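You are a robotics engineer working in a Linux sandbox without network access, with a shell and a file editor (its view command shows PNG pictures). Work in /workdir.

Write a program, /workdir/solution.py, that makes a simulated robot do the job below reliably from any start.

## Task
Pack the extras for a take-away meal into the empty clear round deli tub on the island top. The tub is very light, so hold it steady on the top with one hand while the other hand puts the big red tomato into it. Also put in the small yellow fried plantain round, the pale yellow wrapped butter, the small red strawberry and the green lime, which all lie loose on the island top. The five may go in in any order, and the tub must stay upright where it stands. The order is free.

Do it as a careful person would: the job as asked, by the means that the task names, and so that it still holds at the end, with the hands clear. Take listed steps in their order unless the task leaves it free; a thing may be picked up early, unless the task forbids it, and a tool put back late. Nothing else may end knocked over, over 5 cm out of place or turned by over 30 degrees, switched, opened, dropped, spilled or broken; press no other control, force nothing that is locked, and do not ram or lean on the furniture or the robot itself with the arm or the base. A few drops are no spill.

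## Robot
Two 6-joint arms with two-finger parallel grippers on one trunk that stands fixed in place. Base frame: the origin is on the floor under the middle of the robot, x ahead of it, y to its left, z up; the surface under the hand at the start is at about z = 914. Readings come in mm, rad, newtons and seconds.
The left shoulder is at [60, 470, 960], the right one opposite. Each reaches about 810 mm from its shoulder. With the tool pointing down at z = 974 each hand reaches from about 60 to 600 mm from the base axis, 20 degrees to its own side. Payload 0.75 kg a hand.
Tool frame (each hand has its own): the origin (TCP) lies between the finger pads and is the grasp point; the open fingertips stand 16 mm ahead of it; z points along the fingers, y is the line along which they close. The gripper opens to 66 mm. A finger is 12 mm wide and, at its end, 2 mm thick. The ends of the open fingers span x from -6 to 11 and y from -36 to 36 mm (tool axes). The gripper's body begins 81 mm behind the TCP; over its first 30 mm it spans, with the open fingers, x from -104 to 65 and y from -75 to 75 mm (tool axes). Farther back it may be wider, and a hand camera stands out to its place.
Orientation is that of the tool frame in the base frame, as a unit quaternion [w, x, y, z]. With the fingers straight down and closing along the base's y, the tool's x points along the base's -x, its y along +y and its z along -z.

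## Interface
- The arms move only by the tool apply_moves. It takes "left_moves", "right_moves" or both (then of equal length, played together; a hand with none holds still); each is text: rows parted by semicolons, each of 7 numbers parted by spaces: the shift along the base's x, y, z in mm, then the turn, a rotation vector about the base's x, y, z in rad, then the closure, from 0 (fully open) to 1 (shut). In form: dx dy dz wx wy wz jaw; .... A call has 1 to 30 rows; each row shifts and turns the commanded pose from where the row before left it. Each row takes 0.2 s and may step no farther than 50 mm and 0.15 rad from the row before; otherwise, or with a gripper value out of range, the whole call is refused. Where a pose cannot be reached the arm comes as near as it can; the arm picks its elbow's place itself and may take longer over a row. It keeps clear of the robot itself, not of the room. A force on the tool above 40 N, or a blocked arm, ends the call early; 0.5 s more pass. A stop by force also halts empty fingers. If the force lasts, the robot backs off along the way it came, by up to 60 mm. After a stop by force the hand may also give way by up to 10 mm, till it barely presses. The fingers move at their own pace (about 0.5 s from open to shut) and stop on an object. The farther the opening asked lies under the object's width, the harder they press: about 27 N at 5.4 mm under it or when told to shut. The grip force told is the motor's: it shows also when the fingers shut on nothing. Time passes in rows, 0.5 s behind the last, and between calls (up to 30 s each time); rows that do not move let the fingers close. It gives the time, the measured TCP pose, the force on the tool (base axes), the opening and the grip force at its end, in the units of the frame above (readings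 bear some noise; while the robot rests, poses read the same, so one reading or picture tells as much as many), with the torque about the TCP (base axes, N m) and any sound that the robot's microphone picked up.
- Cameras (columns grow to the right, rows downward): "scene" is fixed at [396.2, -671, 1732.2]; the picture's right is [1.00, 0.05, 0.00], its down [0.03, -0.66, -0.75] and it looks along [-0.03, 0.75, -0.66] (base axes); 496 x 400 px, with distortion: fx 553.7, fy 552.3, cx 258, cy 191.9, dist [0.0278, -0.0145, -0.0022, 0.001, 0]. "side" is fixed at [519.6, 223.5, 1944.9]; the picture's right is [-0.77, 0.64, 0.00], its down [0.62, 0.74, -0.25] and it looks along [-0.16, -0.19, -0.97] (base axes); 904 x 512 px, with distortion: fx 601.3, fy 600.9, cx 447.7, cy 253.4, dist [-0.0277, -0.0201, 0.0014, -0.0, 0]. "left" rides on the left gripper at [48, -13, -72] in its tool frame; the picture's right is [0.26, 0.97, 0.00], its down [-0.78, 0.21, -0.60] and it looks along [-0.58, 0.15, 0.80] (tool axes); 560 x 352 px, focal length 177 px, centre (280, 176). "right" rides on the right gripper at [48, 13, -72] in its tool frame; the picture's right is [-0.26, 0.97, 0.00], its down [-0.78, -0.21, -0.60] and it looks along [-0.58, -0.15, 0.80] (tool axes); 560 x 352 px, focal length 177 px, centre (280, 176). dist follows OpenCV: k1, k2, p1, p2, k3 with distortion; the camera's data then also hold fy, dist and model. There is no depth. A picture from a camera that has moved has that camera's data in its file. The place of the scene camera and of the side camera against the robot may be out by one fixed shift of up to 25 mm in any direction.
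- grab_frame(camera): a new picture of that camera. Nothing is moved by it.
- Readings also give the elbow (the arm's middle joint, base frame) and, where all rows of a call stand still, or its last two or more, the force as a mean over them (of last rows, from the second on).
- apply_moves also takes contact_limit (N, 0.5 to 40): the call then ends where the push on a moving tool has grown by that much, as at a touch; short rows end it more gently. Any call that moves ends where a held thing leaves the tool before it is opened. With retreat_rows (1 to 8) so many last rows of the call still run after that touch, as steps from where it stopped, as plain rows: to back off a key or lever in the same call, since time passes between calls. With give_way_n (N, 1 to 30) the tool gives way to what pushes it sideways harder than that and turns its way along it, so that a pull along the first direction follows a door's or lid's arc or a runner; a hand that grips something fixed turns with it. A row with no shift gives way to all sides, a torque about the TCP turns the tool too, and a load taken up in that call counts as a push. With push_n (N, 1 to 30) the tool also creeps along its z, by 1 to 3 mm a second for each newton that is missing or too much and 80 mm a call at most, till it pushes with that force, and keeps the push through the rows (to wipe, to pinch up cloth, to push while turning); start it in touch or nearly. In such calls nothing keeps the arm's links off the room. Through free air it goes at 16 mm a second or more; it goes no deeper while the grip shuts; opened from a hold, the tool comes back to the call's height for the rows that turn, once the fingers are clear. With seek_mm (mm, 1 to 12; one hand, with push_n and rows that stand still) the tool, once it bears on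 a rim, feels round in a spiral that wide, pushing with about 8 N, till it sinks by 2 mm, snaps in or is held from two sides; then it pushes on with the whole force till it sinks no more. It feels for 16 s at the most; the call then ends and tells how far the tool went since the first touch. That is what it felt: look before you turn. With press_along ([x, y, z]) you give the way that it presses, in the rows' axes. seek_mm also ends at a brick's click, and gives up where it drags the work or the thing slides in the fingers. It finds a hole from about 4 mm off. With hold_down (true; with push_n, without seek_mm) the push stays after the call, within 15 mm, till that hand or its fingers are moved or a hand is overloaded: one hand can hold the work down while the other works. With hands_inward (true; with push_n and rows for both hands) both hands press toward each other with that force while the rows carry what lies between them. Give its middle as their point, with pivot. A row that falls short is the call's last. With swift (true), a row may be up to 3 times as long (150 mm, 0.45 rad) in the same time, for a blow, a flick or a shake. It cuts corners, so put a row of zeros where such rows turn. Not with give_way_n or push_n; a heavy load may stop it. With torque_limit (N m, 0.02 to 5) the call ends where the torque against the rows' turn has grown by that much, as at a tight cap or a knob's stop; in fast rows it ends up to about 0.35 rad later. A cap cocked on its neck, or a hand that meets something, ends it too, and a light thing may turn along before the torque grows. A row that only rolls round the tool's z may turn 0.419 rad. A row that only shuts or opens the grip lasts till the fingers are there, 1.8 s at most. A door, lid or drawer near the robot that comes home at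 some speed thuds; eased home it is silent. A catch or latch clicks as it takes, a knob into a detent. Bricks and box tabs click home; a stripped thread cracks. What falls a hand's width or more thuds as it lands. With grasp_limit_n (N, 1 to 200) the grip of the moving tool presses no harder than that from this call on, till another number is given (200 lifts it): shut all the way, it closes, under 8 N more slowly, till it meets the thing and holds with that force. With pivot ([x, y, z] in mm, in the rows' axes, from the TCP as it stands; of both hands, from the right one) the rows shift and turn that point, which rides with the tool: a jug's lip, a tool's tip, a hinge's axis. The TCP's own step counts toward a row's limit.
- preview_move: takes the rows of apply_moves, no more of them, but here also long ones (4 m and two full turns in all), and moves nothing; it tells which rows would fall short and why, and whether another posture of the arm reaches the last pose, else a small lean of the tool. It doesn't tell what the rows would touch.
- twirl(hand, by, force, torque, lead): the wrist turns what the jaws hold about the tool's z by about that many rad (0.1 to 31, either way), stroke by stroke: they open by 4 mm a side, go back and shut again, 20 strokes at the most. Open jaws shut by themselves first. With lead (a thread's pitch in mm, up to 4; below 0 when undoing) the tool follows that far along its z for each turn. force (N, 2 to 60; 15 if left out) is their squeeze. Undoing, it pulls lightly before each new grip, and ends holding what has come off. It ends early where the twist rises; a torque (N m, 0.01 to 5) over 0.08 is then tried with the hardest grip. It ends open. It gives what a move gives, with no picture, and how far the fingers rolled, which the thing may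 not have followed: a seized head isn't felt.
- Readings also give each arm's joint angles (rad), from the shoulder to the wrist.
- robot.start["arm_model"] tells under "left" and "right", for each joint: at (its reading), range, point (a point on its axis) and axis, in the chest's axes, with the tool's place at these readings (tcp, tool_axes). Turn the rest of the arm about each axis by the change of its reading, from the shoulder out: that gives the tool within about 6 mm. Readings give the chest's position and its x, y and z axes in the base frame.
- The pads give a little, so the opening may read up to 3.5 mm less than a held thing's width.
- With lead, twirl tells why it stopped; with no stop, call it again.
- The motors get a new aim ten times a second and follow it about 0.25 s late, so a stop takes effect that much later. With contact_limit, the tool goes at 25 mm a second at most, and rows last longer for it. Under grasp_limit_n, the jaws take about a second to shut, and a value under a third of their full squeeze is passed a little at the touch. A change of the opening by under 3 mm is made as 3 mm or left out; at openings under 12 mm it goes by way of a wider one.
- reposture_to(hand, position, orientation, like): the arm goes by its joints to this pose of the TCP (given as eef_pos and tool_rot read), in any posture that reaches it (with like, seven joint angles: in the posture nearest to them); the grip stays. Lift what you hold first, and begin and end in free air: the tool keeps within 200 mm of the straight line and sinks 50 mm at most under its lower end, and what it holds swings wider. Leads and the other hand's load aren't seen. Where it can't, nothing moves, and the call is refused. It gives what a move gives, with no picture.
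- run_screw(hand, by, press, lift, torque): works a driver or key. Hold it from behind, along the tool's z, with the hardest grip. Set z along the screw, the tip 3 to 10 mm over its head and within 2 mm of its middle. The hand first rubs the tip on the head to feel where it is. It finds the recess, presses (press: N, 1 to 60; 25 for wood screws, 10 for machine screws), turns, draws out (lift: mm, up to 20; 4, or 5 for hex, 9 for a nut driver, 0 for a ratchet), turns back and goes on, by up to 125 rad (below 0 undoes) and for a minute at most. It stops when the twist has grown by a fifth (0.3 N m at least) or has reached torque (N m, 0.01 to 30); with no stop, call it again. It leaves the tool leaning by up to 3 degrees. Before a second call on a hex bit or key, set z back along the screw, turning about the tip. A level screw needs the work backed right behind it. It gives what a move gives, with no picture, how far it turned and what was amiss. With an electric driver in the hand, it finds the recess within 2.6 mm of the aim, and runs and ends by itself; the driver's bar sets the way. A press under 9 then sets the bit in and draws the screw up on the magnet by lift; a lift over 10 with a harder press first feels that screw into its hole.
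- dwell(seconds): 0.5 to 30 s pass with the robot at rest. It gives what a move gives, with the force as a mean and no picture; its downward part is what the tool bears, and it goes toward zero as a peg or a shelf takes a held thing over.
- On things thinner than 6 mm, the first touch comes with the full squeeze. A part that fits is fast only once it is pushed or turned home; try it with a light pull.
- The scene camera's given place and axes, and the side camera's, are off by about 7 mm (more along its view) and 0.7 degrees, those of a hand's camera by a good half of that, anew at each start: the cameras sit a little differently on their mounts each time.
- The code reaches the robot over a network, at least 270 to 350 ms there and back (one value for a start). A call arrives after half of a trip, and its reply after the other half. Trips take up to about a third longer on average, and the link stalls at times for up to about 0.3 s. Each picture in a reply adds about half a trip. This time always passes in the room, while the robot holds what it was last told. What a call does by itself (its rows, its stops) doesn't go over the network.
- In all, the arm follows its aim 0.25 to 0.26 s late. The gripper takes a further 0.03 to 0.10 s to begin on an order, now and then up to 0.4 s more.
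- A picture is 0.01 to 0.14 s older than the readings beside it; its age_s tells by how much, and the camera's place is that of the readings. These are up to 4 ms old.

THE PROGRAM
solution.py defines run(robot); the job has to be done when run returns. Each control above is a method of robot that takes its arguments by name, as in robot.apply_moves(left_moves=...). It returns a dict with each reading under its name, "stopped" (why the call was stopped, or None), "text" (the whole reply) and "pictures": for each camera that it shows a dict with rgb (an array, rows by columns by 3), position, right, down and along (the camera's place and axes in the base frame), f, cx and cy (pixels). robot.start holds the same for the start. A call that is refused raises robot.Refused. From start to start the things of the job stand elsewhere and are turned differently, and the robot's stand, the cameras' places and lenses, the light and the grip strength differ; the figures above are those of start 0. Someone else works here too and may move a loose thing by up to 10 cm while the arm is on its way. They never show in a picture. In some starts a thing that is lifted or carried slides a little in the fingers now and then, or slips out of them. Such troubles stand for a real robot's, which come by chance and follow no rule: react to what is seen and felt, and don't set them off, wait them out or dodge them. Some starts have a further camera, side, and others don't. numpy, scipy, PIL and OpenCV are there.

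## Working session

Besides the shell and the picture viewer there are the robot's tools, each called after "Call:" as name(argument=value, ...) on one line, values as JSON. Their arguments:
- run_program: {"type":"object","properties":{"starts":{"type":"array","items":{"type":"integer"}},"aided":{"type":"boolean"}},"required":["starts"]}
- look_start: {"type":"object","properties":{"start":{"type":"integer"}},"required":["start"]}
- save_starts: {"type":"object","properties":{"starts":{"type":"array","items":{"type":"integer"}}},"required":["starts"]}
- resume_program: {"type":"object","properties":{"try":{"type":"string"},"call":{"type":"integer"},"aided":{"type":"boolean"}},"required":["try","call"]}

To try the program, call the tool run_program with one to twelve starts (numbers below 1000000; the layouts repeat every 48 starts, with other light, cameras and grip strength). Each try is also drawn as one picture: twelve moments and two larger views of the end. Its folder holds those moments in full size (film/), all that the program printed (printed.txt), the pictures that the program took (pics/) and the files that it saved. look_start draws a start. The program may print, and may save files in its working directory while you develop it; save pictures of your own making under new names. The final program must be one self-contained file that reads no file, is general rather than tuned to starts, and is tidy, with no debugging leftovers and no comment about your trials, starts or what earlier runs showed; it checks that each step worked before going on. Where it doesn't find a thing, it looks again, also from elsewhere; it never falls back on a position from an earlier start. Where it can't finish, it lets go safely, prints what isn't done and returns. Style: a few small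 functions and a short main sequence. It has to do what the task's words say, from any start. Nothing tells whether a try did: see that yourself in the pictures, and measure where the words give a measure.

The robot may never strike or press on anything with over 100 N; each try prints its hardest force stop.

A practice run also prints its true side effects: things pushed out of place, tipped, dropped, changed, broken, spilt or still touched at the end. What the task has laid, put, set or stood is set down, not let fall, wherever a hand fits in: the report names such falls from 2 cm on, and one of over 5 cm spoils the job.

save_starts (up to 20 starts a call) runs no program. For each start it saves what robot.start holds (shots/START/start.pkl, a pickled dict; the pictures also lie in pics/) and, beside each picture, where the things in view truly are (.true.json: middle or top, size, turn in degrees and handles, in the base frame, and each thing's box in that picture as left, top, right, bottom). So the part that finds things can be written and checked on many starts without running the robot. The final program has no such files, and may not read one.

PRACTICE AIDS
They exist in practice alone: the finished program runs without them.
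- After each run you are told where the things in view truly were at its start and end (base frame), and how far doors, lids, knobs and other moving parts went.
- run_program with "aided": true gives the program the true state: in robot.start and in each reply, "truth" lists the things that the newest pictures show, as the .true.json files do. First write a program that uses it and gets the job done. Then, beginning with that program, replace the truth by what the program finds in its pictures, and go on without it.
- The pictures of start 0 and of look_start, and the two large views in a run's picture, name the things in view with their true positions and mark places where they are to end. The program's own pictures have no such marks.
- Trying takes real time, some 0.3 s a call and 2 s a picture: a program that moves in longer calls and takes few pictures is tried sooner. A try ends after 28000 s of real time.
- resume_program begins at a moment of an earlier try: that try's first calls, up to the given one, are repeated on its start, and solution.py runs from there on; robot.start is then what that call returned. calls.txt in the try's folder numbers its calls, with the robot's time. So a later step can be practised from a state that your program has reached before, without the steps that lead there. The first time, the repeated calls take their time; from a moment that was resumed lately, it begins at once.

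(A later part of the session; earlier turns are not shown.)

View /tmp/m.png

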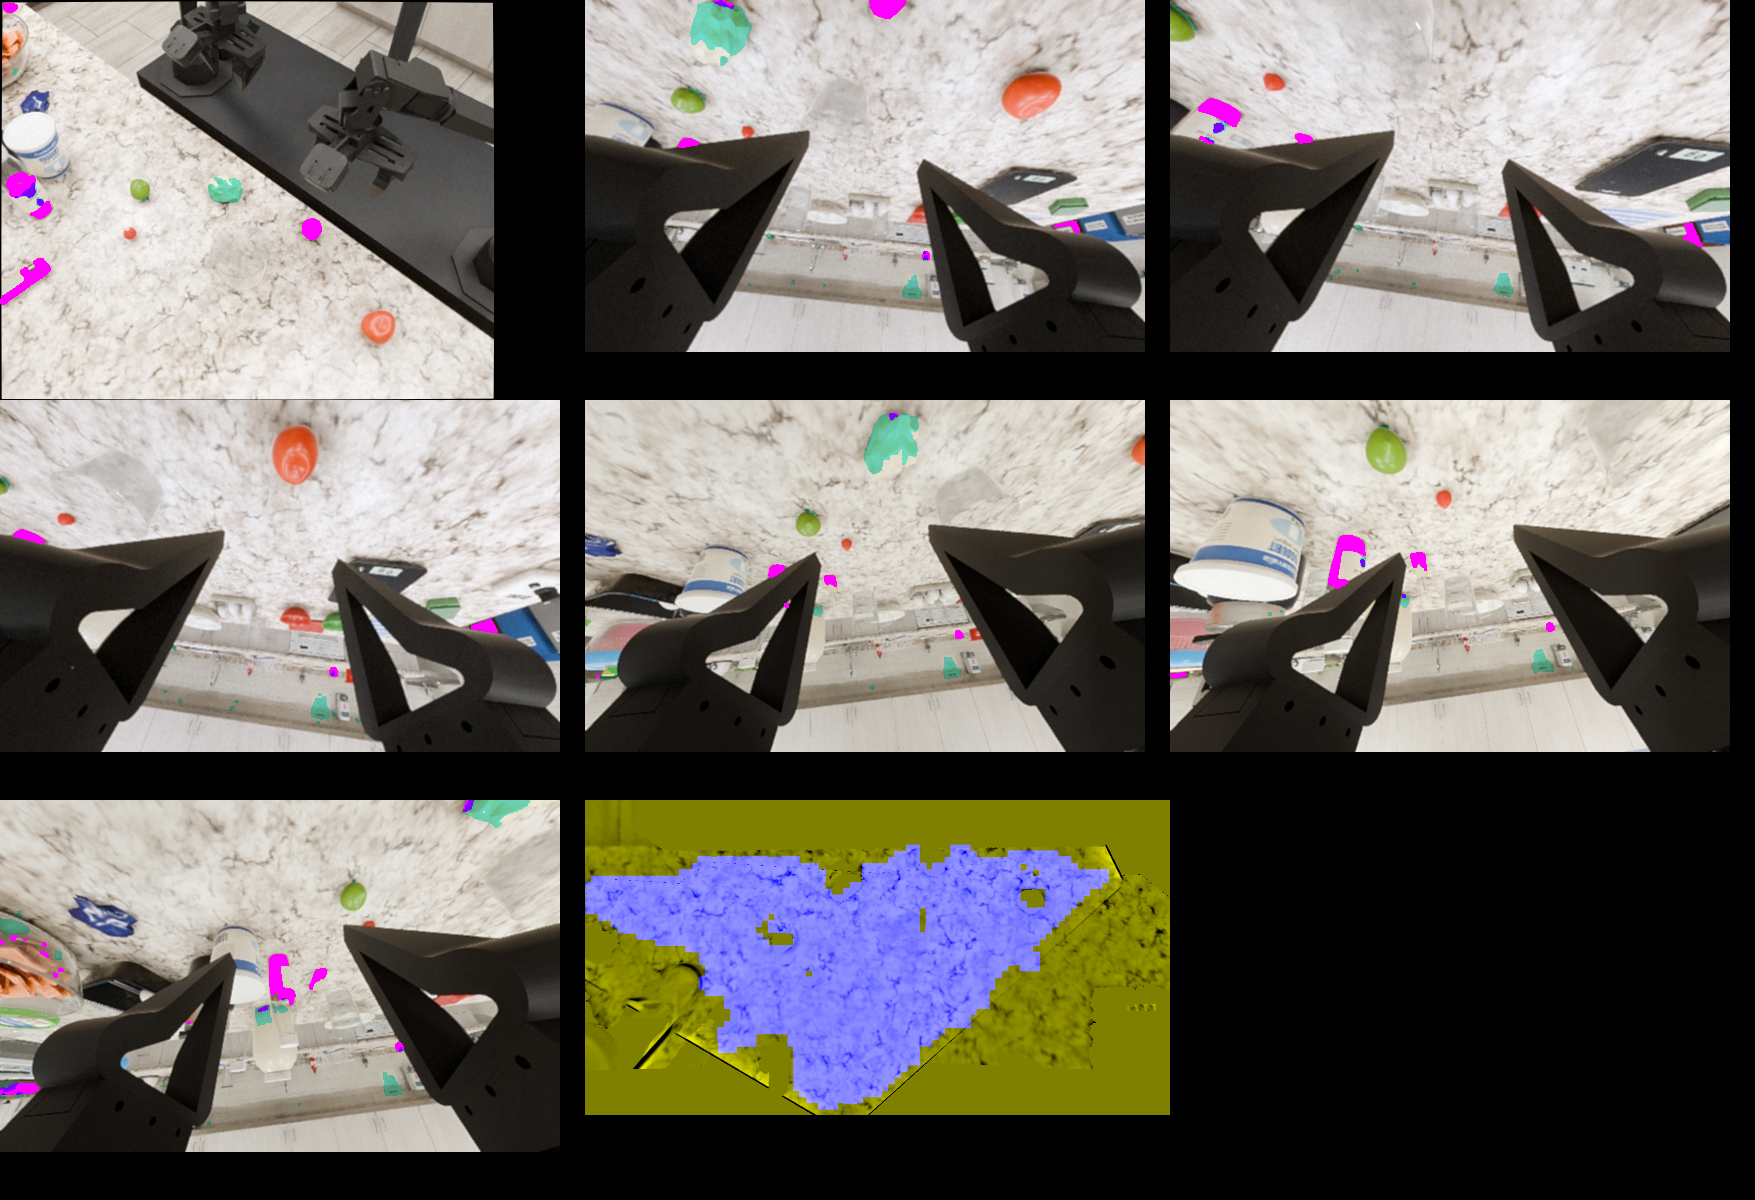

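```bash
cd /workdir; ls; ls dev; cat dev/build.sh; cat dev/core.py
```

```text
dev
head.txt
pics
runs
shots
solution.py
start0
a.py
b.py
build.sh
c.py
common.py
core.py
debug.py
final.py
find.py
job.py
kin.py
lg.py
m.py
p1.py
p2.py
plan.py
t1.py
t10.py
t11.py
t12.py
t13.py
t2.py
t3.py
t4.py
t5.py
t6.py
t7.py
t8.py
t9.py
v.py
vis.py
#!/bin/sh
cd /workdir/dev
cat core.py find.py plan.py job.py > final.py
if [ "$1" = final ]; then cp final.py ../solution.py; else cat final.py debug.py $1 > ../solution.py; fi
python3 -m py_compile ../solution.py && wc -l final.py; rm -rf ../__pycache__
import cv2
import numpy as np
from scipy.optimize import least_squares
from scipy.spatial.transform import Rotation

TOP = 914.0                                   # height of the island top
MAP_X, MAP_Y, MAP_ROWS, MAP_COLS = 150, -650, 700, 1300   # the map: 1 mm a cell, rows along x
UP = np.array([0.0, 0.0, 1.0])
REACH, WRIST = 592, 200                       # shoulder to wrist at the most, wrist to TCP
FLOOR, RIM = TOP + 4, TOP + 78                # the tub
FOOT_RADIUS, RIM_RADIUS = 44, 55
GRIP_FORCE = 5
ON_TOP = np.array([15, 15, 1, 0.1, 0.1, 3])   # doubt in the place (mm) and turn (rad) of a food
IN_TUB = np.array([12, 12, 12, 0.4, 0.4, 0.4])
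HOPELESS = 30                                 # a plan that costs more is not tried


class Setback(Exception):
    """A step did not work."""


# ---------------------------------------------------------------- geometry

def turn(vector):
    return Rotation.from_rotvec(vector).as_matrix()


def turn_of(matrix):
    return Rotation.from_matrix(matrix).as_rotvec()


def pose(place, axes):
    result = np.zeros(np.shape(axes)[:-2] + (4, 4))
    result[..., :3, :3], result[..., :3, 3], result[..., 3, 3] = axes, place, 1
    return result


def raised(frame, height):
    return pose(frame[..., :3, 3] + np.multiply.outer(height, UP), frame[..., :3, :3])


def placed(frame, points):
    return points @ np.swapaxes(frame[..., :3, :3], -1, -2) + frame[..., None, :3, 3]


def tool_axes(angles):
    """Fingers down, yawed by the third angle and leaned toward x and y by the first two."""
    angles = np.asarray(angles, float)
    return turn(angles[..., [1, 0, 2]] * [1, -1, 0]) @ turn(angles * UP) * [-1, 1, -1]


def tool_angles(axes):
    lean = axes[:2, 2] / np.sinc(np.arccos(np.clip(-axes[2, 2], -1, 1)) / np.pi)
    side = turn([-lean[1], lean[0], 0]) @ axes[:, 1]
    return np.r_[lean, np.arctan2(-side[0], side[1])]


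def circle(count):
    angles = 2 * np.pi * np.arange(count) / count
    return np.c_[np.cos(angles), np.sin(angles)]


def search(cost, low, high):
    """The values between these bounds with the least cost, and that cost."""
    random, low, high = np.random.default_rng(0), np.array(low, float), np.array(high, float)
    tries = random.uniform(low, high, (8, 300, len(low)))
    costs = np.concatenate([cost(batch) for batch in tries])
    best, least = np.vstack(tries)[costs.argsort()[:24]], np.sort(costs)[:24]
    for spread in np.geomspace(0.08, 0.004, 24):
        tries = np.clip(best + spread * (high - low) * random.normal(size=(10, *best.shape)), low, high)
        costs = np.vstack([cost(np.vstack(tries)).reshape(10, -1), least])
        best, least = np.concatenate([tries, best[None]])[costs.argmin(0), np.arange(24)], costs.min(0)
    return best[least.argmin()], least.min()


# ---------------------------------------------------------------- pictures

def blurred(image, mask, sigma):
    return cv2.GaussianBlur(image * mask, (0, 0), sigma) / (cv2.GaussianBlur(mask, (0, 0), sigma) + 1e-4)


class View:
    """A picture, its camera's pose and what each pixel shows."""

    def __init__(self, picture):
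        self.lens = np.array([[picture["f"], 0, picture["cx"] - 0.5],
                              [0, picture.get("fy", picture["f"]), picture["cy"] - 0.5], [0, 0, 1]])
        self.rgb = cv2.undistort(np.ascontiguousarray(picture["rgb"]), self.lens,
                                 np.array(picture.get("dist", [0] * 5), float))
        axes = turn(turn_of(np.c_[picture["right"], picture["down"], picture["along"]]))
        self.pose = pose(picture["position"], axes)
        soft = cv2.GaussianBlur(self.rgb.astype(np.float32), (0, 0), 0.9)
        level = soft.mean(2)
        low, high = np.percentile(level[level > 0.5 * np.percentile(level, 95)], [30, 80])
        white = np.median(soft[(level >= low) & (level <= high)], 0)
        self.light, self.a, self.b = cv2.split(cv2.cvtColor(np.minimum(0.75 * soft / white, 1), cv2.COLOR_RGB2LAB))
        self.chroma = np.hypot(self.a, self.b)
        self.hue = np.degrees(np.arctan2(self.b, self.a))
        self.dark = cv2.morphologyEx(np.uint8((self.light < 42) & (self.chroma < 14)), cv2.MORPH_OPEN, np.ones((5, 5)))
        coloured = cv2.morphologyEx(np.uint8((self.chroma > 13) | (self.b - self.a > 7)), cv2.MORPH_OPEN, np.ones((3, 3)))
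        self.stone = 1 - cv2.dilate(self.dark | coloured, np.ones((7, 7)))
        self.grey = np.log(self.rgb.astype(np.float32).mean(2) + 8)

    def pixels(self, points):
        seen = (points - self.pose[:3, 3]) @ self.pose[:3, :3] @ self.lens.T
        return seen[..., :2] / np.maximum(seen[..., 2:], 1e-3)

    def rays(self, pixels):
        rays = np.c_[pixels, np.ones(len(pixels))] @ np.linalg.inv(self.lens).T @ self.pose[:3, :3].T
        return rays / np.linalg.norm(rays, axis=1)[:, None]

    def ground(self, pixels, height=TOP):
        rays = self.rays(pixels)
        return self.pose[:3, 3] + rays * (height - self.pose[2, 3]) / rays[:, 2:]

    def flat(self, step=1):
        """The picture laid onto the top as map cells, and a weight for each cell."""
        x, y = np.ogrid[MAP_X:MAP_X + MAP_ROWS:step, MAP_Y:MAP_Y + MAP_COLS:step]
        eye, axes = self.pose[:3, 3], self.pose[:3, :3]
        warp = self.lens @ axes.T @ np.c_[[0, step, 0], [step, 0, 0], [MAP_X, MAP_Y, TOP] - eye]
        grey, stone = (cv2.warpPerspective(image, warp, (y.size, x.size), flags=cv2.INTER_LINEAR | cv2.WARP_INVERSE_MAP)
                       for image in (self.grey, self.stone))
        depth = (x - eye[0]) * axes[0, 2] + (y - eye[1]) * axes[1, 2] + (TOP - eye[2]) * axes[2, 2]
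        grain = depth ** 2 / self.lens[0, 0] / (eye[2] - TOP)
        usable = (depth > 10) & (grain < 5) & (np.hypot(x - eye[0], y - eye[1]) < 3 * (eye[2] - TOP))
        return grey, np.float32(stone * usable / np.maximum(grain, 1.5) ** 2)


def match_patches(image, mask, reference, known, half, reach, stride):
    """Cells of the image and where their patches lie in the reference."""
    size = 2 * half + 1
    enough = (cv2.blur(mask, (size, size)) > 0.8) & (cv2.blur(known, (size, size)) > 0.5)
    padded = np.pad(reference, reach)
    pairs = []
    for i, j in np.argwhere(enough[half:-half:stride, half:-half:stride]) * stride:
        fit = cv2.matchTemplate(padded[i:i + size + 2 * reach, j:j + size + 2 * reach],
                                image[i:i + size, j:j + size], cv2.TM_CCORR_NORMED)
        _, best, _, (u, v) = cv2.minMaxLoc(fit)
        if best > 0.55 and 0 < u < 2 * reach and 0 < v < 2 * reach:
            before, after = fit[[v - 1, v], [u, u - 1]], fit[[v + 1, v], [u, u + 1]]
            peak = np.array([v, u]) + (after - before) / (2 * (2 * best - after - before) + 1e-9)
            pairs.append([[i, j], [i, j] + peak - reach])
    return np.reshape(pairs, (-1, 2, 2)) + half


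def nudged(frame, change):
    return pose(frame[:3, 3] + change[:3], turn(change[3:] / 200) @ frame[:3, :3])


class TopMap:
    """The veins of the stone top, by which any picture of it can be placed."""

    def __init__(self):
        self.total = np.zeros((MAP_ROWS, MAP_COLS), np.float32)
        self.weight = np.zeros((MAP_ROWS, MAP_COLS), np.float32)
        self.bare = np.zeros((MAP_ROWS, MAP_COLS), np.uint8)

    def add(self, view):
        grey, weight = view.flat()
        mask = np.float32(weight > 0)
        weight = weight * cv2.blur(mask, (15, 15)) ** 4
        self.total += weight * (grey - blurred(grey, mask, 25))
        self.weight += weight
        self.known = np.float32(self.weight > 0)
        self.grey = self.total / (self.weight + 1e-9)
        self.veins = (blurred(self.grey, self.known, 1.2) - blurred(self.grey, self.known, 6)) * self.known

    def place(self, view, doubt=90):
        """Correct the view's pose; gives its matched pixels and their places, or None."""
        guess = view.pose
        for step, half, reach, stride, slack in ((2, 12, doubt // 2, 8, 5.0), (1, 18, 10, 16, 1.5), (1, 16, 4, 14, 1.0)):
            grey, weight = view.flat(step)
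            mask = np.float32(weight > 0)
            veins = (blurred(grey, mask, max(1.2 / step, 0.9)) - blurred(grey, mask, 6 / step)) * mask
            reference = cv2.resize(self.veins, None, fx=1 / step, fy=1 / step, interpolation=cv2.INTER_AREA)
            pairs = match_patches(veins, mask, reference, self.known[::step, ::step], half, reach, stride)
            pairs = step * pairs + [MAP_X, MAP_Y]
            agree = cv2.findHomography(pairs[:, 0], pairs[:, 1], cv2.RANSAC, slack)[1] if len(pairs) > 11 else None
            if agree is None or agree.sum() < (12 if step > 1 else 30):
                view.pose = guess
                return None
            seen, places = np.insert(pairs[agree.ravel() > 0], 2, TOP, axis=2).transpose(1, 0, 2)
            pixels, before = view.pixels(seen), view.pose

            def misfit(change):
                view.pose = nudged(before, change)
                return np.r_[(view.ground(pixels) - places)[:, :2].ravel(), change / 40]

            misfit(least_squares(misfit, np.zeros(6), loss="soft_l1", f_scale=0.5).x)
        for i, j in np.int32(places[:, :2] - [MAP_X, MAP_Y]):
            self.bare[i - 15:i + 15, j - 15:j + 15] = 1
        return pixels, places


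def adjust(scene, views, matches, read_places):
    """Fit the scene camera's pose so that the hand views agree with it and with the arms' readings."""
    pairs = [(pixels[::1 + len(pixels) // 120], scene.pixels(places[::1 + len(pixels) // 120]))
             for pixels, places in matches]
    cameras = [scene, *views]
    before = [camera.pose for camera in cameras]

    def misfit(changes):
        for camera, frame, change in zip(cameras, before, changes.reshape(-1, 6)):
            camera.pose = nudged(frame, change)
        return np.concatenate([(view.pixels(scene.ground(other)) - own).ravel()
                               for view, (own, other) in zip(views, pairs)]
                              + [(view.pose[:3, 3] - place) / 8 for view, place in zip(views, read_places)]
                              + [changes[:3] / 40])

    misfit(least_squares(misfit, np.zeros(6 * len(cameras)), loss="soft_l1").x)


# ---------------------------------------------------------------- arms

class Arm:
    """One arm: its kinematics, the lag of its soft joints and where its hand truly is."""

    JOINTS = [0, 1, 3, 4, 5, 6]
    SAG = np.array([0, 13, 44, 0, -90, 0]) * 1e-6          # rad for each mm of lever
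    FRICTION = np.array([3, 3, 6, 3, 6, 3.5]) * 1e-3       # rad
    LOAD_FRICTION = np.array([0, 25, 15, 0, 0, 0]) * 1e-6  # rad for each mm of lever

    def __init__(self, robot, side):
        self.robot, self.side = robot, side
        model, chest = robot.start["arm_model"][side], np.array(robot.start["chest position"])
        self.home, self.limits, self.points, self.axes = (
            np.array(model[key])[self.JOINTS] for key in ("at", "range", "point", "axis"))
        self.points = self.points + chest
        self.shoulder = self.points[1]
        self.home_pose = pose(model["tcp"] + chest, turn(turn_of(np.transpose(model["tool_axes"]))))
        self.slack = np.zeros(6)
        self.jaw = 0.0
        self.error = np.eye(4)
        self.outward = np.sign(self.shoulder[1])
        self.load = self.grip = None   # the food in the hand, and its frame in tool axes
        self.note(robot.start)
        first = View(robot.start["pictures"][side])
        self.mount = np.linalg.inv(self.read) @ first.pose
        self.brightest = first.rgb.max(2)
        self.fit_mount(first)

    def note(self, reply):
        axes = Rotation.from_quat(np.roll(reply[self.side + "_tool_rot"], -1)).as_matrix()
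        self.read = pose(reply[self.side + "_eef_pos"], axes)
        self.joints = self.solve(self.read, np.array(reply[self.side + "_joint angles"])[self.JOINTS])
        self.width = reply[self.side + "_gripper_width"]
        self.stopped = reply["stopped"]
        self.reply = reply

    @property
    def pose(self):
        return pose(self.read[:3, 3] + self.error[:3, 3], self.read[:3, :3] @ self.error[:3, :3])

    def forward(self, joints):
        frame, axes, points = np.eye(4), [], []
        for spin, axis, point in zip(turn(self.axes * (joints - self.home)[:, None]), self.axes, self.points):
            axes.append(frame[:3, :3] @ axis)
            points.append(frame[:3, :3] @ point + frame[:3, 3])
            frame = frame @ pose(point - spin @ point, spin)
        frame = frame @ self.home_pose
        return frame, np.vstack([np.cross(axes, frame[:3, 3] - points).T, 200 * np.transpose(axes)])

    def solve(self, target, joints):
        for _ in range(40):
            frame, jacobian = self.forward(joints)
            miss = np.r_[target[:3, 3] - frame[:3, 3], 200 * turn_of(target[:3, :3] @ frame[:3, :3].T)]
            if np.abs(miss).max() < 0.02:
                break
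            step = np.linalg.solve(jacobian.T @ jacobian + 4 * np.eye(6), jacobian.T @ miss)
            joints = np.clip(joints + step * min(1, 0.3 / np.abs(step).max()), *self.limits.T)
        return joints

    def aim(self, joints, slack):
        """The command that leaves the soft joints at these angles."""
        lever = self.forward(joints)[1][2]
        return self.forward(joints + self.SAG * lever + slack * (self.FRICTION + self.LOAD_FRICTION * np.abs(lever)))[0]

    def strain(self, frames):
        """How far poses lie beyond the arm's reach or its wrist's easy range; 0 within them."""
        wrist = frames[:, :3, 3] - WRIST * frames[:, :3, 2] - self.shoulder
        span = np.linalg.norm(wrist, axis=1)
        side = np.cross(UP, wrist) / np.hypot(*wrist.T[:2])[:, None]
        forearm = (turn(side * np.arccos(np.minimum(span / 606, 1))[:, None]) @ wrist[..., None])[..., 0] / span[:, None]
        hinge = np.cross(forearm, frames[:, :3, 2])
        bend = np.arccos(np.clip((forearm * frames[:, :3, 2]).sum(1), -1, 1))
        twist = np.arctan2((hinge * np.cross(forearm, side)).sum(1), (hinge * side).sum(1))
        roll = np.arctan2((hinge * frames[:, :3, 0]).sum(1), (hinge * frames[:, :3, 1]).sum(1))
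        beyond = np.maximum([0.35 - bend, bend - 2.1, np.abs(twist) - 1.3, np.abs(roll) - 2.8], 0)
        return np.maximum(span - REACH, 0) + np.maximum(220 - span, 0) + 100 * beyond.sum(0)

    def within_reach(self, frame):
        """The pose, leaned away from the shoulder as far as the arm's length asks."""
        out = frame[:3, 3] - self.shoulder
        span, spin = np.linalg.norm(out), np.cross(frame[:3, 2], out)
        allowed = np.arccos(np.clip((span ** 2 + WRIST ** 2 - (REACH + 4) ** 2) / (2 * WRIST * span), -1, 1))
        excess = max(np.arccos(frame[:3, 2] @ out / span) - allowed, 0)
        return pose(frame[:3, 3], turn(excess * spin / np.linalg.norm(spin)) @ frame[:3, :3])

    def path(self, start, end, pace):
        ends = np.array([np.r_[frame[:3, 3], tool_angles(frame[:3, :3])] for frame in (start, end)])
        change = ends[1] - ends[0]
        steps = np.linspace(*ends, 2 + int(max(np.linalg.norm(change[:3]) / pace, np.linalg.norm(change[3:]) / 0.1)))
        return [self.within_reach(frame) for frame in pose(steps[1:, :3], tool_axes(steps[1:, 3:]))]

    def move(self, *targets, pace=30.0, **options):
        """Go straight from pose to pose, by so many mm a row."""
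        joints, rows = self.joints, []
        aim = self.aim(joints, self.slack)
        for start, end in zip((self.pose,) + targets, targets):
            for frame in self.path(start, end, pace):
                reading = pose(frame[:3, 3] - self.error[:3, 3], frame[:3, :3] @ self.error[:3, :3].T)
                before, joints = joints, self.solve(reading, joints)
                self.slack = np.clip(self.slack + (joints - before) / 0.003, -1, 1)
                before, aim = aim, self.aim(joints, self.slack)
                rows.append(np.r_[aim[:3, 3] - before[:3, 3], turn_of(aim[:3, :3] @ before[:3, :3].T)])
        self.send(rows, **options)

    def send(self, rows, **options):
        lines = []
        for row in rows:
            parts = int(max(np.linalg.norm(row[:3]) / 49, np.linalg.norm(row[3:]) / 0.145)) + 1
            lines += [" ".join(f"{value:.5f}" for value in (*row / parts, self.jaw))] * parts
        for first in range(0, len(lines), 30):
            self.note(self.robot.apply_moves(**{self.side + "_moves": ";".join(lines[first:first + 30])}, **options))
            if self.stopped:
                raise Setback(self.stopped)

    def open_to(self, width):
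        self.jaw = float(np.clip(1 - width / 66, 0, 1))
        self.send([np.zeros(6)], grasp_limit_n=GRIP_FORCE)

    def fit_mount(self, view):
        """Place the camera on the hand by the corners of the open fingertips."""
        self.brightest = np.maximum(self.brightest, view.rgb.max(2))
        near = np.sign(self.mount[1, 3])
        tips = np.array([[8, 33.5 * near, 16], [8, -33.5 * near, 16]])
        before, view.pose = view.pose, self.mount
        found = []
        for pixel, way in zip(view.pixels(tips), ([-near, -1], [0.3 * near, -1])):
            corner = np.int32(pixel) - 22
            patch = cv2.resize(self.brightest[corner[1]:corner[1] + 44, corner[0]:corner[0] + 44], None, fx=4, fy=4)
            _, labels, stats, _ = cv2.connectedComponentsWithStats(np.uint8(patch < np.mean(np.percentile(patch, [3, 70]))))
            finger = np.argwhere(labels == 1 + stats[1:, 4].argmax())[:, ::-1]
            found.append(corner + (finger[finger @ way > (finger @ way).max() - 1.5].mean(0) + 0.5) / 4 - 0.5)
        rays = view.rays(np.array(found))
        across = np.eye(3) - rays[:, :, None] * rays[:, None, :]
        self.mount = pose(np.linalg.solve(across.sum(0), np.einsum("nij,nj->i", across, tips)), self.mount[:3, :3])
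        view.pose = before

    def snap(self):
        view = View(self.robot.grab_frame(camera=self.side)["pictures"][self.side])
        if self.width > 65.5:
            self.fit_mount(view)
        view.pose = self.pose @ self.mount
        return view

    def trust(self, view):
        hand = view.pose @ np.linalg.inv(self.mount)
        self.error = pose(hand[:3, 3] - self.read[:3, 3], self.read[:3, :3].T @ hand[:3, :3])
```

```bash
cd /workdir; cat dev/find.py; cat dev/plan.py
```

```text
# ---------------------------------------------------------------- finding things

class Food:
    """One of the five, as an ellipsoid of known size and colour."""

    def __init__(self, name, half, hues, chroma, depth):
        self.name, self.half, self.hues, self.chroma = name, np.array(half), hues, chroma
        self.in_hand = np.array([1.5, 0, depth])   # where its middle is held, in tool axes
        self.frame, self.packed = None, False

    def mask(self, view):
        own = (view.hue > self.hues[0]) & (view.hue < self.hues[1]) & (view.chroma > self.chroma)
        return cv2.morphologyEx(np.uint8(own), cv2.MORPH_OPEN, np.ones((3, 3)))

    def offness(self, frame, view, rays):
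        """How far rays pass from the middle; 1 is on the outline."""
        rays = rays @ frame[:3, :3] / self.half
        eye = (view.pose[:3, 3] - frame[:3, 3]) @ frame[:3, :3] / self.half
        along = np.minimum(rays @ eye, 0)
        return np.sqrt(np.maximum(eye @ eye - along ** 2 / (rays ** 2).sum(-1), 0))

    def agreement(self, frame, views):
        """Near 1 where the views show its colour inside this outline and none around it."""
        total = weight = 0.0
        for view in views:
            pixels = np.argwhere(view.dark[::3, ::3] == 0) * 3
            off, own = self.offness(frame, view, view.rays(pixels[:, ::-1])), self.mask(view)[tuple(pixels.T)]
            inside, around = own[off < 0.75], own[(off > 1.25) & (off < 1.6)]
            if len(inside) > 1 and len(around) > 1:
                total, weight = total + inside.mean() - around.mean(), weight + 1
        return total / max(weight, 0.6 * len(views))

    def spot(self, views):
        """The likeliest place on the top, with its agreement."""
        best = (0.0, None)
        for view in views:
            _, _, stats, middles = cv2.connectedComponentsWithStats(self.mask(view))
            for area, middle in zip(stats[1:, 4], middles[1:]):
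                place = view.ground(middle[None], TOP + self.half[2])[0]
                sight = place - view.pose[:3, 3]
                depth = sight @ view.pose[:3, 2]
                if depth > 0 and MAP_X < place[0] < MAP_X + MAP_ROWS and abs(place[1]) < -MAP_Y:
                    radius = np.sqrt(area / np.pi * depth ** 3 / np.linalg.norm(sight)) / view.lens[0, 0]
                    if 0.7 < radius / self.half.mean() < 1.35:
                        frame = pose(place, np.eye(3))
                        best = max(best, (self.agreement(frame, views), frame), key=lambda entry: entry[0])
        return best

    def outline(self, frame, view):
        """Rays along the edge of its patch of colour, and which of them have bare stone beside them."""
        _, labels = cv2.connectedComponents(self.mask(view))
        pixels = np.argwhere(labels)
        votes = labels[tuple(pixels[self.offness(frame, view, view.rays(pixels[:, ::-1])) < 1].T)]
        if len(votes) < 12:
            return np.zeros((0, 3)), np.zeros(0, bool)
        patch = np.uint8(labels == np.bincount(votes).argmax())
        edge = cv2.findContours(patch, cv2.RETR_EXTERNAL, cv2.CHAIN_APPROX_NONE)[0][0][::2, 0]
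        hiding = (view.dark > 0) | (view.chroma > 13) & (cv2.dilate(patch, np.ones((7, 7))) == 0)
        hiding = cv2.dilate(np.uint8(hiding), np.ones((9, 9)), borderValue=1)
        return view.rays(edge), hiding[edge[:, 1], edge[:, 0]] == 0

    def fit(self, frame, views, doubt):
        """Shift and turn the ellipsoid, by about the doubt in mm and rad, onto its outlines."""
        outlines = [(view, *self.outline(frame, view)) for view in views]

        def moved(change):
            return pose(frame[:3, 3] + change[:3], turn(change[3:]) @ frame[:3, :3])

        def misfit(change):
            parts = [change / doubt]
            for view, rays, free in outlines:
                miss = (self.offness(moved(change), view, rays) - 1) * self.half.mean()
                parts.append(np.arcsinh(np.where(free, miss, np.maximum(miss, 0)) / 1.5) * np.sqrt(8 / (len(miss) + 10)))
            return np.concatenate(parts)

        fits = [least_squares(misfit, np.r_[np.zeros(5), yaw * doubt[5] / 3], x_scale=doubt) for yaw in (-0.8, 0.8)]
        return moved(min(fits, key=lambda fit: fit.cost).x)


def menu():
    """The five in the order of packing."""
    return [Food("strawberry", (12.5, 12.5, 12.5), (10, 60), 20, 7), Food("tomato", (29, 29, 25), (10, 60), 20, 13),
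            Food("butter", (24, 36, 25), (88, 113), 7, 10), Food("lime", (21.5, 23.5, 20), (113, 145), 18, 8),
            Food("plantain", (19.5, 19.5, 15), (60, 93), 12, 9)]


def tub_evidence(view, top):
    """For each map cell, how well a tub standing there explains where the view differs from the map."""
    grey, weight = view.flat()
    mask = np.float32((weight > 0) & (top.known > 0))
    rest = blurred(grey - top.grey, mask, 1.5)
    sure = cv2.erode(mask, np.ones((5, 5))) / (1 + (cv2.GaussianBlur(top.veins ** 2, (0, 0), 2) / 0.04 ** 2))
    slopes = np.dstack(np.gradient(rest)) * sure[..., None]
    eye = view.pose[:3, 3] - [MAP_X, MAP_Y, TOP]
    evidence = np.zeros((MAP_ROWS, MAP_COLS), np.float32)
    for radius, height in ((RIM_RADIUS, RIM - TOP), (FOOT_RADIUS, 0)):
        grow = eye[2] / (eye[2] - height)
        warp = np.array([[grow, 0, eye[1] * (1 - grow)], [0, grow, eye[0] * (1 - grow)]])
        level = cv2.warpAffine(slopes, warp, (MAP_COLS, MAP_ROWS), flags=cv2.INTER_LINEAR | cv2.WARP_INVERSE_MAP)
        level = np.pad(np.clip(level, -0.012, 0.012), ((60, 60), (60, 60), (0, 0)))
        for arc in circle(80).reshape(10, 8, 2):
            edge = 0
            for way in np.float32(arc):
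                i, j = np.int32(np.round(60 + radius * way))
                edge = edge + level[i:i + MAP_ROWS, j:j + MAP_COLS, 0] * way[0] + level[i:i + MAP_ROWS, j:j + MAP_COLS, 1] * way[1]
            evidence += np.maximum(edge, -0.5 * edge) / 0.04
    return evidence - cv2.blur(evidence, (25, 25))


# ---------------------------------------------------------------- planning

BODY = np.array([[[-30, -75, -98], [30, 75, -68]], [[-30, -30, -240], [30, 30, -98]],
                 [[-104, -30, -131], [-30, 30, -90]], [[30, -35, -88], [65, 35, -62]]])   # boxes in tool axes
FINGER = np.array([[[-9, 0, 1], [11, 9, 16]], [[-16, 0, -18], [16, 17, 1]], [[-27, 0, -68], [28, 25, -18]]])


def edges(box):
    lines = [np.linspace(low, high, 2 + (high - low) // 8) for low, high in box.T]
    points = np.stack(np.meshgrid(*lines), -1).reshape(-1, 3)
    return points[((points == box[0]) | (points == box[1])).sum(1) > 1]


def hand_points(width):
    """Points along the edges of the hand at this opening, in tool axes."""
    back = np.arange(0, 70, 4)
    fingers = [np.c_[x, side * (width / 2 + y), 16 - back] for side in (-1, 1)
               for y in (0 * back, np.minimum(2 + 0.45 * back, 25))
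               for x in (np.maximum(-4 - 0.35 * back, -27), 0 * back, np.maximum(7 + 0.26 * back, 0.8 * back - 22).clip(0, 28))]
    return np.vstack(fingers + [edges(box) for box in BODY])


def skin(food, frame):
    """Points all over a food that lies at this frame."""
    up = np.linspace(-1, 1, 160)
    around = 2.4 * np.arange(160)
    return placed(frame, np.c_[np.c_[np.cos(around), np.sin(around)] * np.sqrt(1 - up ** 2)[:, None], up] * food.half)


def relief(tub, foods):
    """For each map cell, the height of what stands there."""
    x, y = np.ogrid[MAP_X:MAP_X + MAP_ROWS, MAP_Y:MAP_Y + MAP_COLS]
    heights = np.interp(np.hypot(x - tub[0], y - tub[1]), [FOOT_RADIUS - 1, RIM_RADIUS - 2, RIM_RADIUS + 2, RIM_RADIUS + 2.1],
                        [FLOOR, RIM, RIM, TOP])
    for food in foods:
        form = food.frame[:3, :3] / food.half ** 2 @ food.frame[:3, :3].T
        dx, dy = x - food.frame[0, 3], y - food.frame[1, 3]
        slant = form[2, 0] * dx + form[2, 1] * dy
        bulge = slant ** 2 - form[2, 2] * (form[0, 0] * dx ** 2 + 2 * form[0, 1] * dx * dy + form[1, 1] * dy ** 2 - 1)
        heights = np.maximum(heights, (bulge > 0) * (food.frame[2, 3] + (np.sqrt(np.abs(bulge)) - slant) / form[2, 2]))
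    return np.float32(heights)


def widened(heights, margin):
    return cv2.dilate(heights, cv2.getStructuringElement(cv2.MORPH_ELLIPSE, (2 * margin + 1, 2 * margin + 1)))


def sunk(frames, points, heights):
    """For each pose, how deep the points that ride with it lie under the relief."""
    x, y, z = np.moveaxis(placed(frames, points), -1, 0)
    return (heights[np.int32(x - MAP_X + 0.5).clip(0, MAP_ROWS - 1), np.int32(y - MAP_Y + 0.5).clip(0, MAP_COLS - 1)] - z).max(-1)


def crowding(frames, points, holds, width):
    """How deep the points at these poses, or on their way down to them, reach into the room of the holding hand."""
    finger = FINGER + [0, width / 2, 0] + [[-3], [3]]
    boxes = np.vstack([BODY + [[-14], [14]], finger, finger[:, ::-1] * [1, -1, 1]])
    x, y, z = np.concatenate([placed(np.float32(np.linalg.inv(holds) @ raised(frames, height)), np.float32(points[start::3]))
                              for start, height in enumerate((0, 25, 60))], axis=1).T.copy()
    inside = [np.minimum(np.minimum(half[0] - np.abs(x - middle[0]), half[1] - np.abs(y - middle[1])), half[2] - np.abs(z - middle[2])).max(0)
              for middle, half in zip(np.float32(boxes.mean(1)), np.float32(np.ptp(boxes, axis=1) / 2))]
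    return np.maximum(inside, 0).sum(0)


def awkwardness(arm, frames, rise):
    """The cost of poses from which the hand has to rise so far."""
    yaw = np.abs(np.arctan2(-frames[:, 0, 1], frames[:, 1, 1]))
    return (5 * (arm.strain(frames) + arm.strain(raised(frames, rise))) + 200 * np.maximum(yaw - 2.7, 0)
            + 0.7 * yaw + 12 * (1 + frames[:, 2, 2]))


def near(frame, low, high):
    """Bounds narrowed to about the lean and yaw of a pose, if one is given."""
    if frame is None:
        return low, high
    angles = tool_angles(frame[:3, :3])
    return np.r_[angles - [0.1, 0.1, 0.3], low[3:]], np.r_[angles + [0.1, 0.1, 0.3], high[3:]]


def plan_grasp(arm, food, heights, like=None):
    """A pose with the food just behind the fingertips, and its cost."""
    points, heights = hand_points(66), np.maximum(widened(heights, 7), TOP + 2)

    def frames(values):
        axes = tool_axes(values)
        return pose(food.frame[:3, 3] - axes @ food.in_hand, axes)

    def cost(values):
        tool = frames(values)
        width = 2 * np.linalg.norm(tool[:, :3, 1] @ food.frame[:3, :3] * food.half, axis=1)
        return (awkwardness(arm, tool, 15) + 5 * np.maximum(sunk(tool, points, heights), 0)
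                + 2 * (width - 2 * food.half[0]) * (food.half[1] > 1.1 * food.half[0]) + 30 * np.abs(tool[:, 2, 1]))

    values, least = search(cost, *near(like, [-0.3, -1, -2.7], [1, 1, 2.7]))
    return frames(values), least


class Lowering:
    """Rates the ways of lowering a held food into the tub; the lower it is let go, the better."""

    LOW, HIGH = [-0.6, -1, -2.7, -1, -1], [1, 1, 2.7, 1, 1]   # leans, yaw and the place in the tub

    def __init__(self, arm, food, grip, tub, heights):
        self.arm, self.food, self.grip, self.tub = arm, food, grip, tub
        self.load, self.hand = skin(food, grip), hand_points(2 * np.linalg.norm(grip[1, :3] * food.half) + 5)
        self.heights, self.wide = heights, widened(heights, 2)

    def frames(self, values):
        """Poses as low as they go, and the gaps that are then left under the food."""
        axes = tool_axes(values[:, :3])
        place = values[:, 3:5] / np.maximum(np.hypot(*values.T[3:5]), 1)[:, None] * (RIM_RADIUS - 2 - self.food.half[0])
        tool = pose(np.c_[self.tub + place, np.zeros(len(values))] - axes @ self.grip[:3, 3], axes)
        resting = sunk(tool, self.load, self.heights)
        height = np.maximum(resting + 2, sunk(tool, self.hand, self.wide) + 1)
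        return raised(tool, height), height - resting

    def cost(self, values, hold=None):
        tool, gap = self.frames(values)
        cost = (tool @ self.grip)[:, 2, 3] - FLOOR + awkwardness(self.arm, tool, 20)
        cost += 8 * np.abs(np.hypot(*values.T[3:5]) - 0.9)
        if hold:
            cost += 5 * crowding(tool, np.vstack([self.hand, self.load]), *hold)
        return cost

    def best(self, hold=None, like=None):
        values, least = search(lambda values: self.cost(values, hold), *near(like, self.LOW, self.HIGH))
        tool, gap = self.frames(values[None])
        return tool[0], least


def pinches(tub, values):
    """Poses that pinch the tub's wall, by bearing, lean along the wall, and side of the camera."""
    bearing, lean, flip = values.T
    outward = np.c_[np.cos(bearing), np.sin(bearing), 0 * bearing]
    along, up = np.cross(UP, outward), 0.99 * UP + 0.14 * outward
    ahead = np.sin(lean)[:, None] * along - np.cos(lean)[:, None] * up
    closing = np.cross(along, up) * np.where(flip > 0, -1, 1)[:, None] * np.where(lean > 0, -1, 1)[:, None]
    tip = np.r_[tub, RIM] + (RIM_RADIUS - 1.5) * outward - (3 + 7 * np.cos(lean) ** 2)[:, None] * up + 12 * np.sin(lean)[:, None] * along
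    return pose(tip - 16 * ahead, np.stack([np.cross(closing, ahead), closing, ahead], -1))


def presses(tub, values):
    """Poses that lay the open fingers on the rim, by bearing and lean."""
    bearing, lean = values.T
    axes = tool_axes(np.c_[lean * np.cos(bearing), lean * np.sin(bearing), bearing])
    touch = np.r_[tub, RIM] - 41 * np.c_[np.cos(bearing), np.sin(bearing), 0 * bearing]
    return pose(touch - axes @ [10, 0, 5], axes)


def plan_hold(holder, lowering):
    """A hold on the tub that leaves the other hand room: its pose and opening, and the cost of both hands."""
    body, heights, plans = np.vstack([edges(box) for box in BODY]), widened(lowering.heights, 6), []
    for poses, width, low, high, extra in ((pinches, 4, [-np.pi, -1.1, -1], [np.pi, 1.1, 0.5], 0), (presses, 66, [-1.6, 1.15], [1.6, 1.35], 25)):
        def cost(values):
            holds = poses(lowering.tub, values[:, 5:])
            return (lowering.cost(values, (holds, width)) + 5 * np.maximum(sunk(holds, body, heights) + 4, 0)
                    + 5 * holder.strain(holds) + 200 * np.maximum(np.abs(np.arctan2(-holds[:, 0, 1], holds[:, 1, 1])) - 2.7, 0))

        values, least = search(cost, lowering.LOW + low, lowering.HIGH + high)
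        plans.append(((poses(lowering.tub, values[None, 5:])[0], width), least + extra))
    print("   hold", [round(plan[1], 1) for plan in plans])
    return min(plans, key=lambda plan: plan[1])


def plan_handover(arm, partner, heights, bare):
    """A pose that sets the held food down on free top where the other hand reaches it."""
    room = cv2.distanceTransform(np.uint8((bare > 0) & (heights <= TOP)), cv2.DIST_L2, 5)
    points, load, heights = hand_points(66), skin(arm.load, arm.grip), np.maximum(widened(heights, 10), TOP)

    def frames(values):
        tool = pose(np.c_[values[:, :2], 0 * values[:, 0]], turn(values[:, 2:] * UP) @ arm.pose[:3, :3])
        return raised(tool, TOP + 2 - placed(tool, load)[..., 2].min(1))

    def cost(values):
        tool = frames(values)
        return (awkwardness(arm, tool, 15) + 5 * np.maximum(sunk(tool, points, heights), 0)
                + 0.5 * np.maximum(70 - room[tuple(np.int32(values[:, :2] - [MAP_X, MAP_Y]).T)], 0)
                + 0.15 * np.maximum(np.linalg.norm(values[:, :2] - partner.shoulder[:2], axis=1) - 560, 0))

    return frames(search(cost, [280, -250, -1.5], [600, 250, 1.5])[0][None])[0]
```

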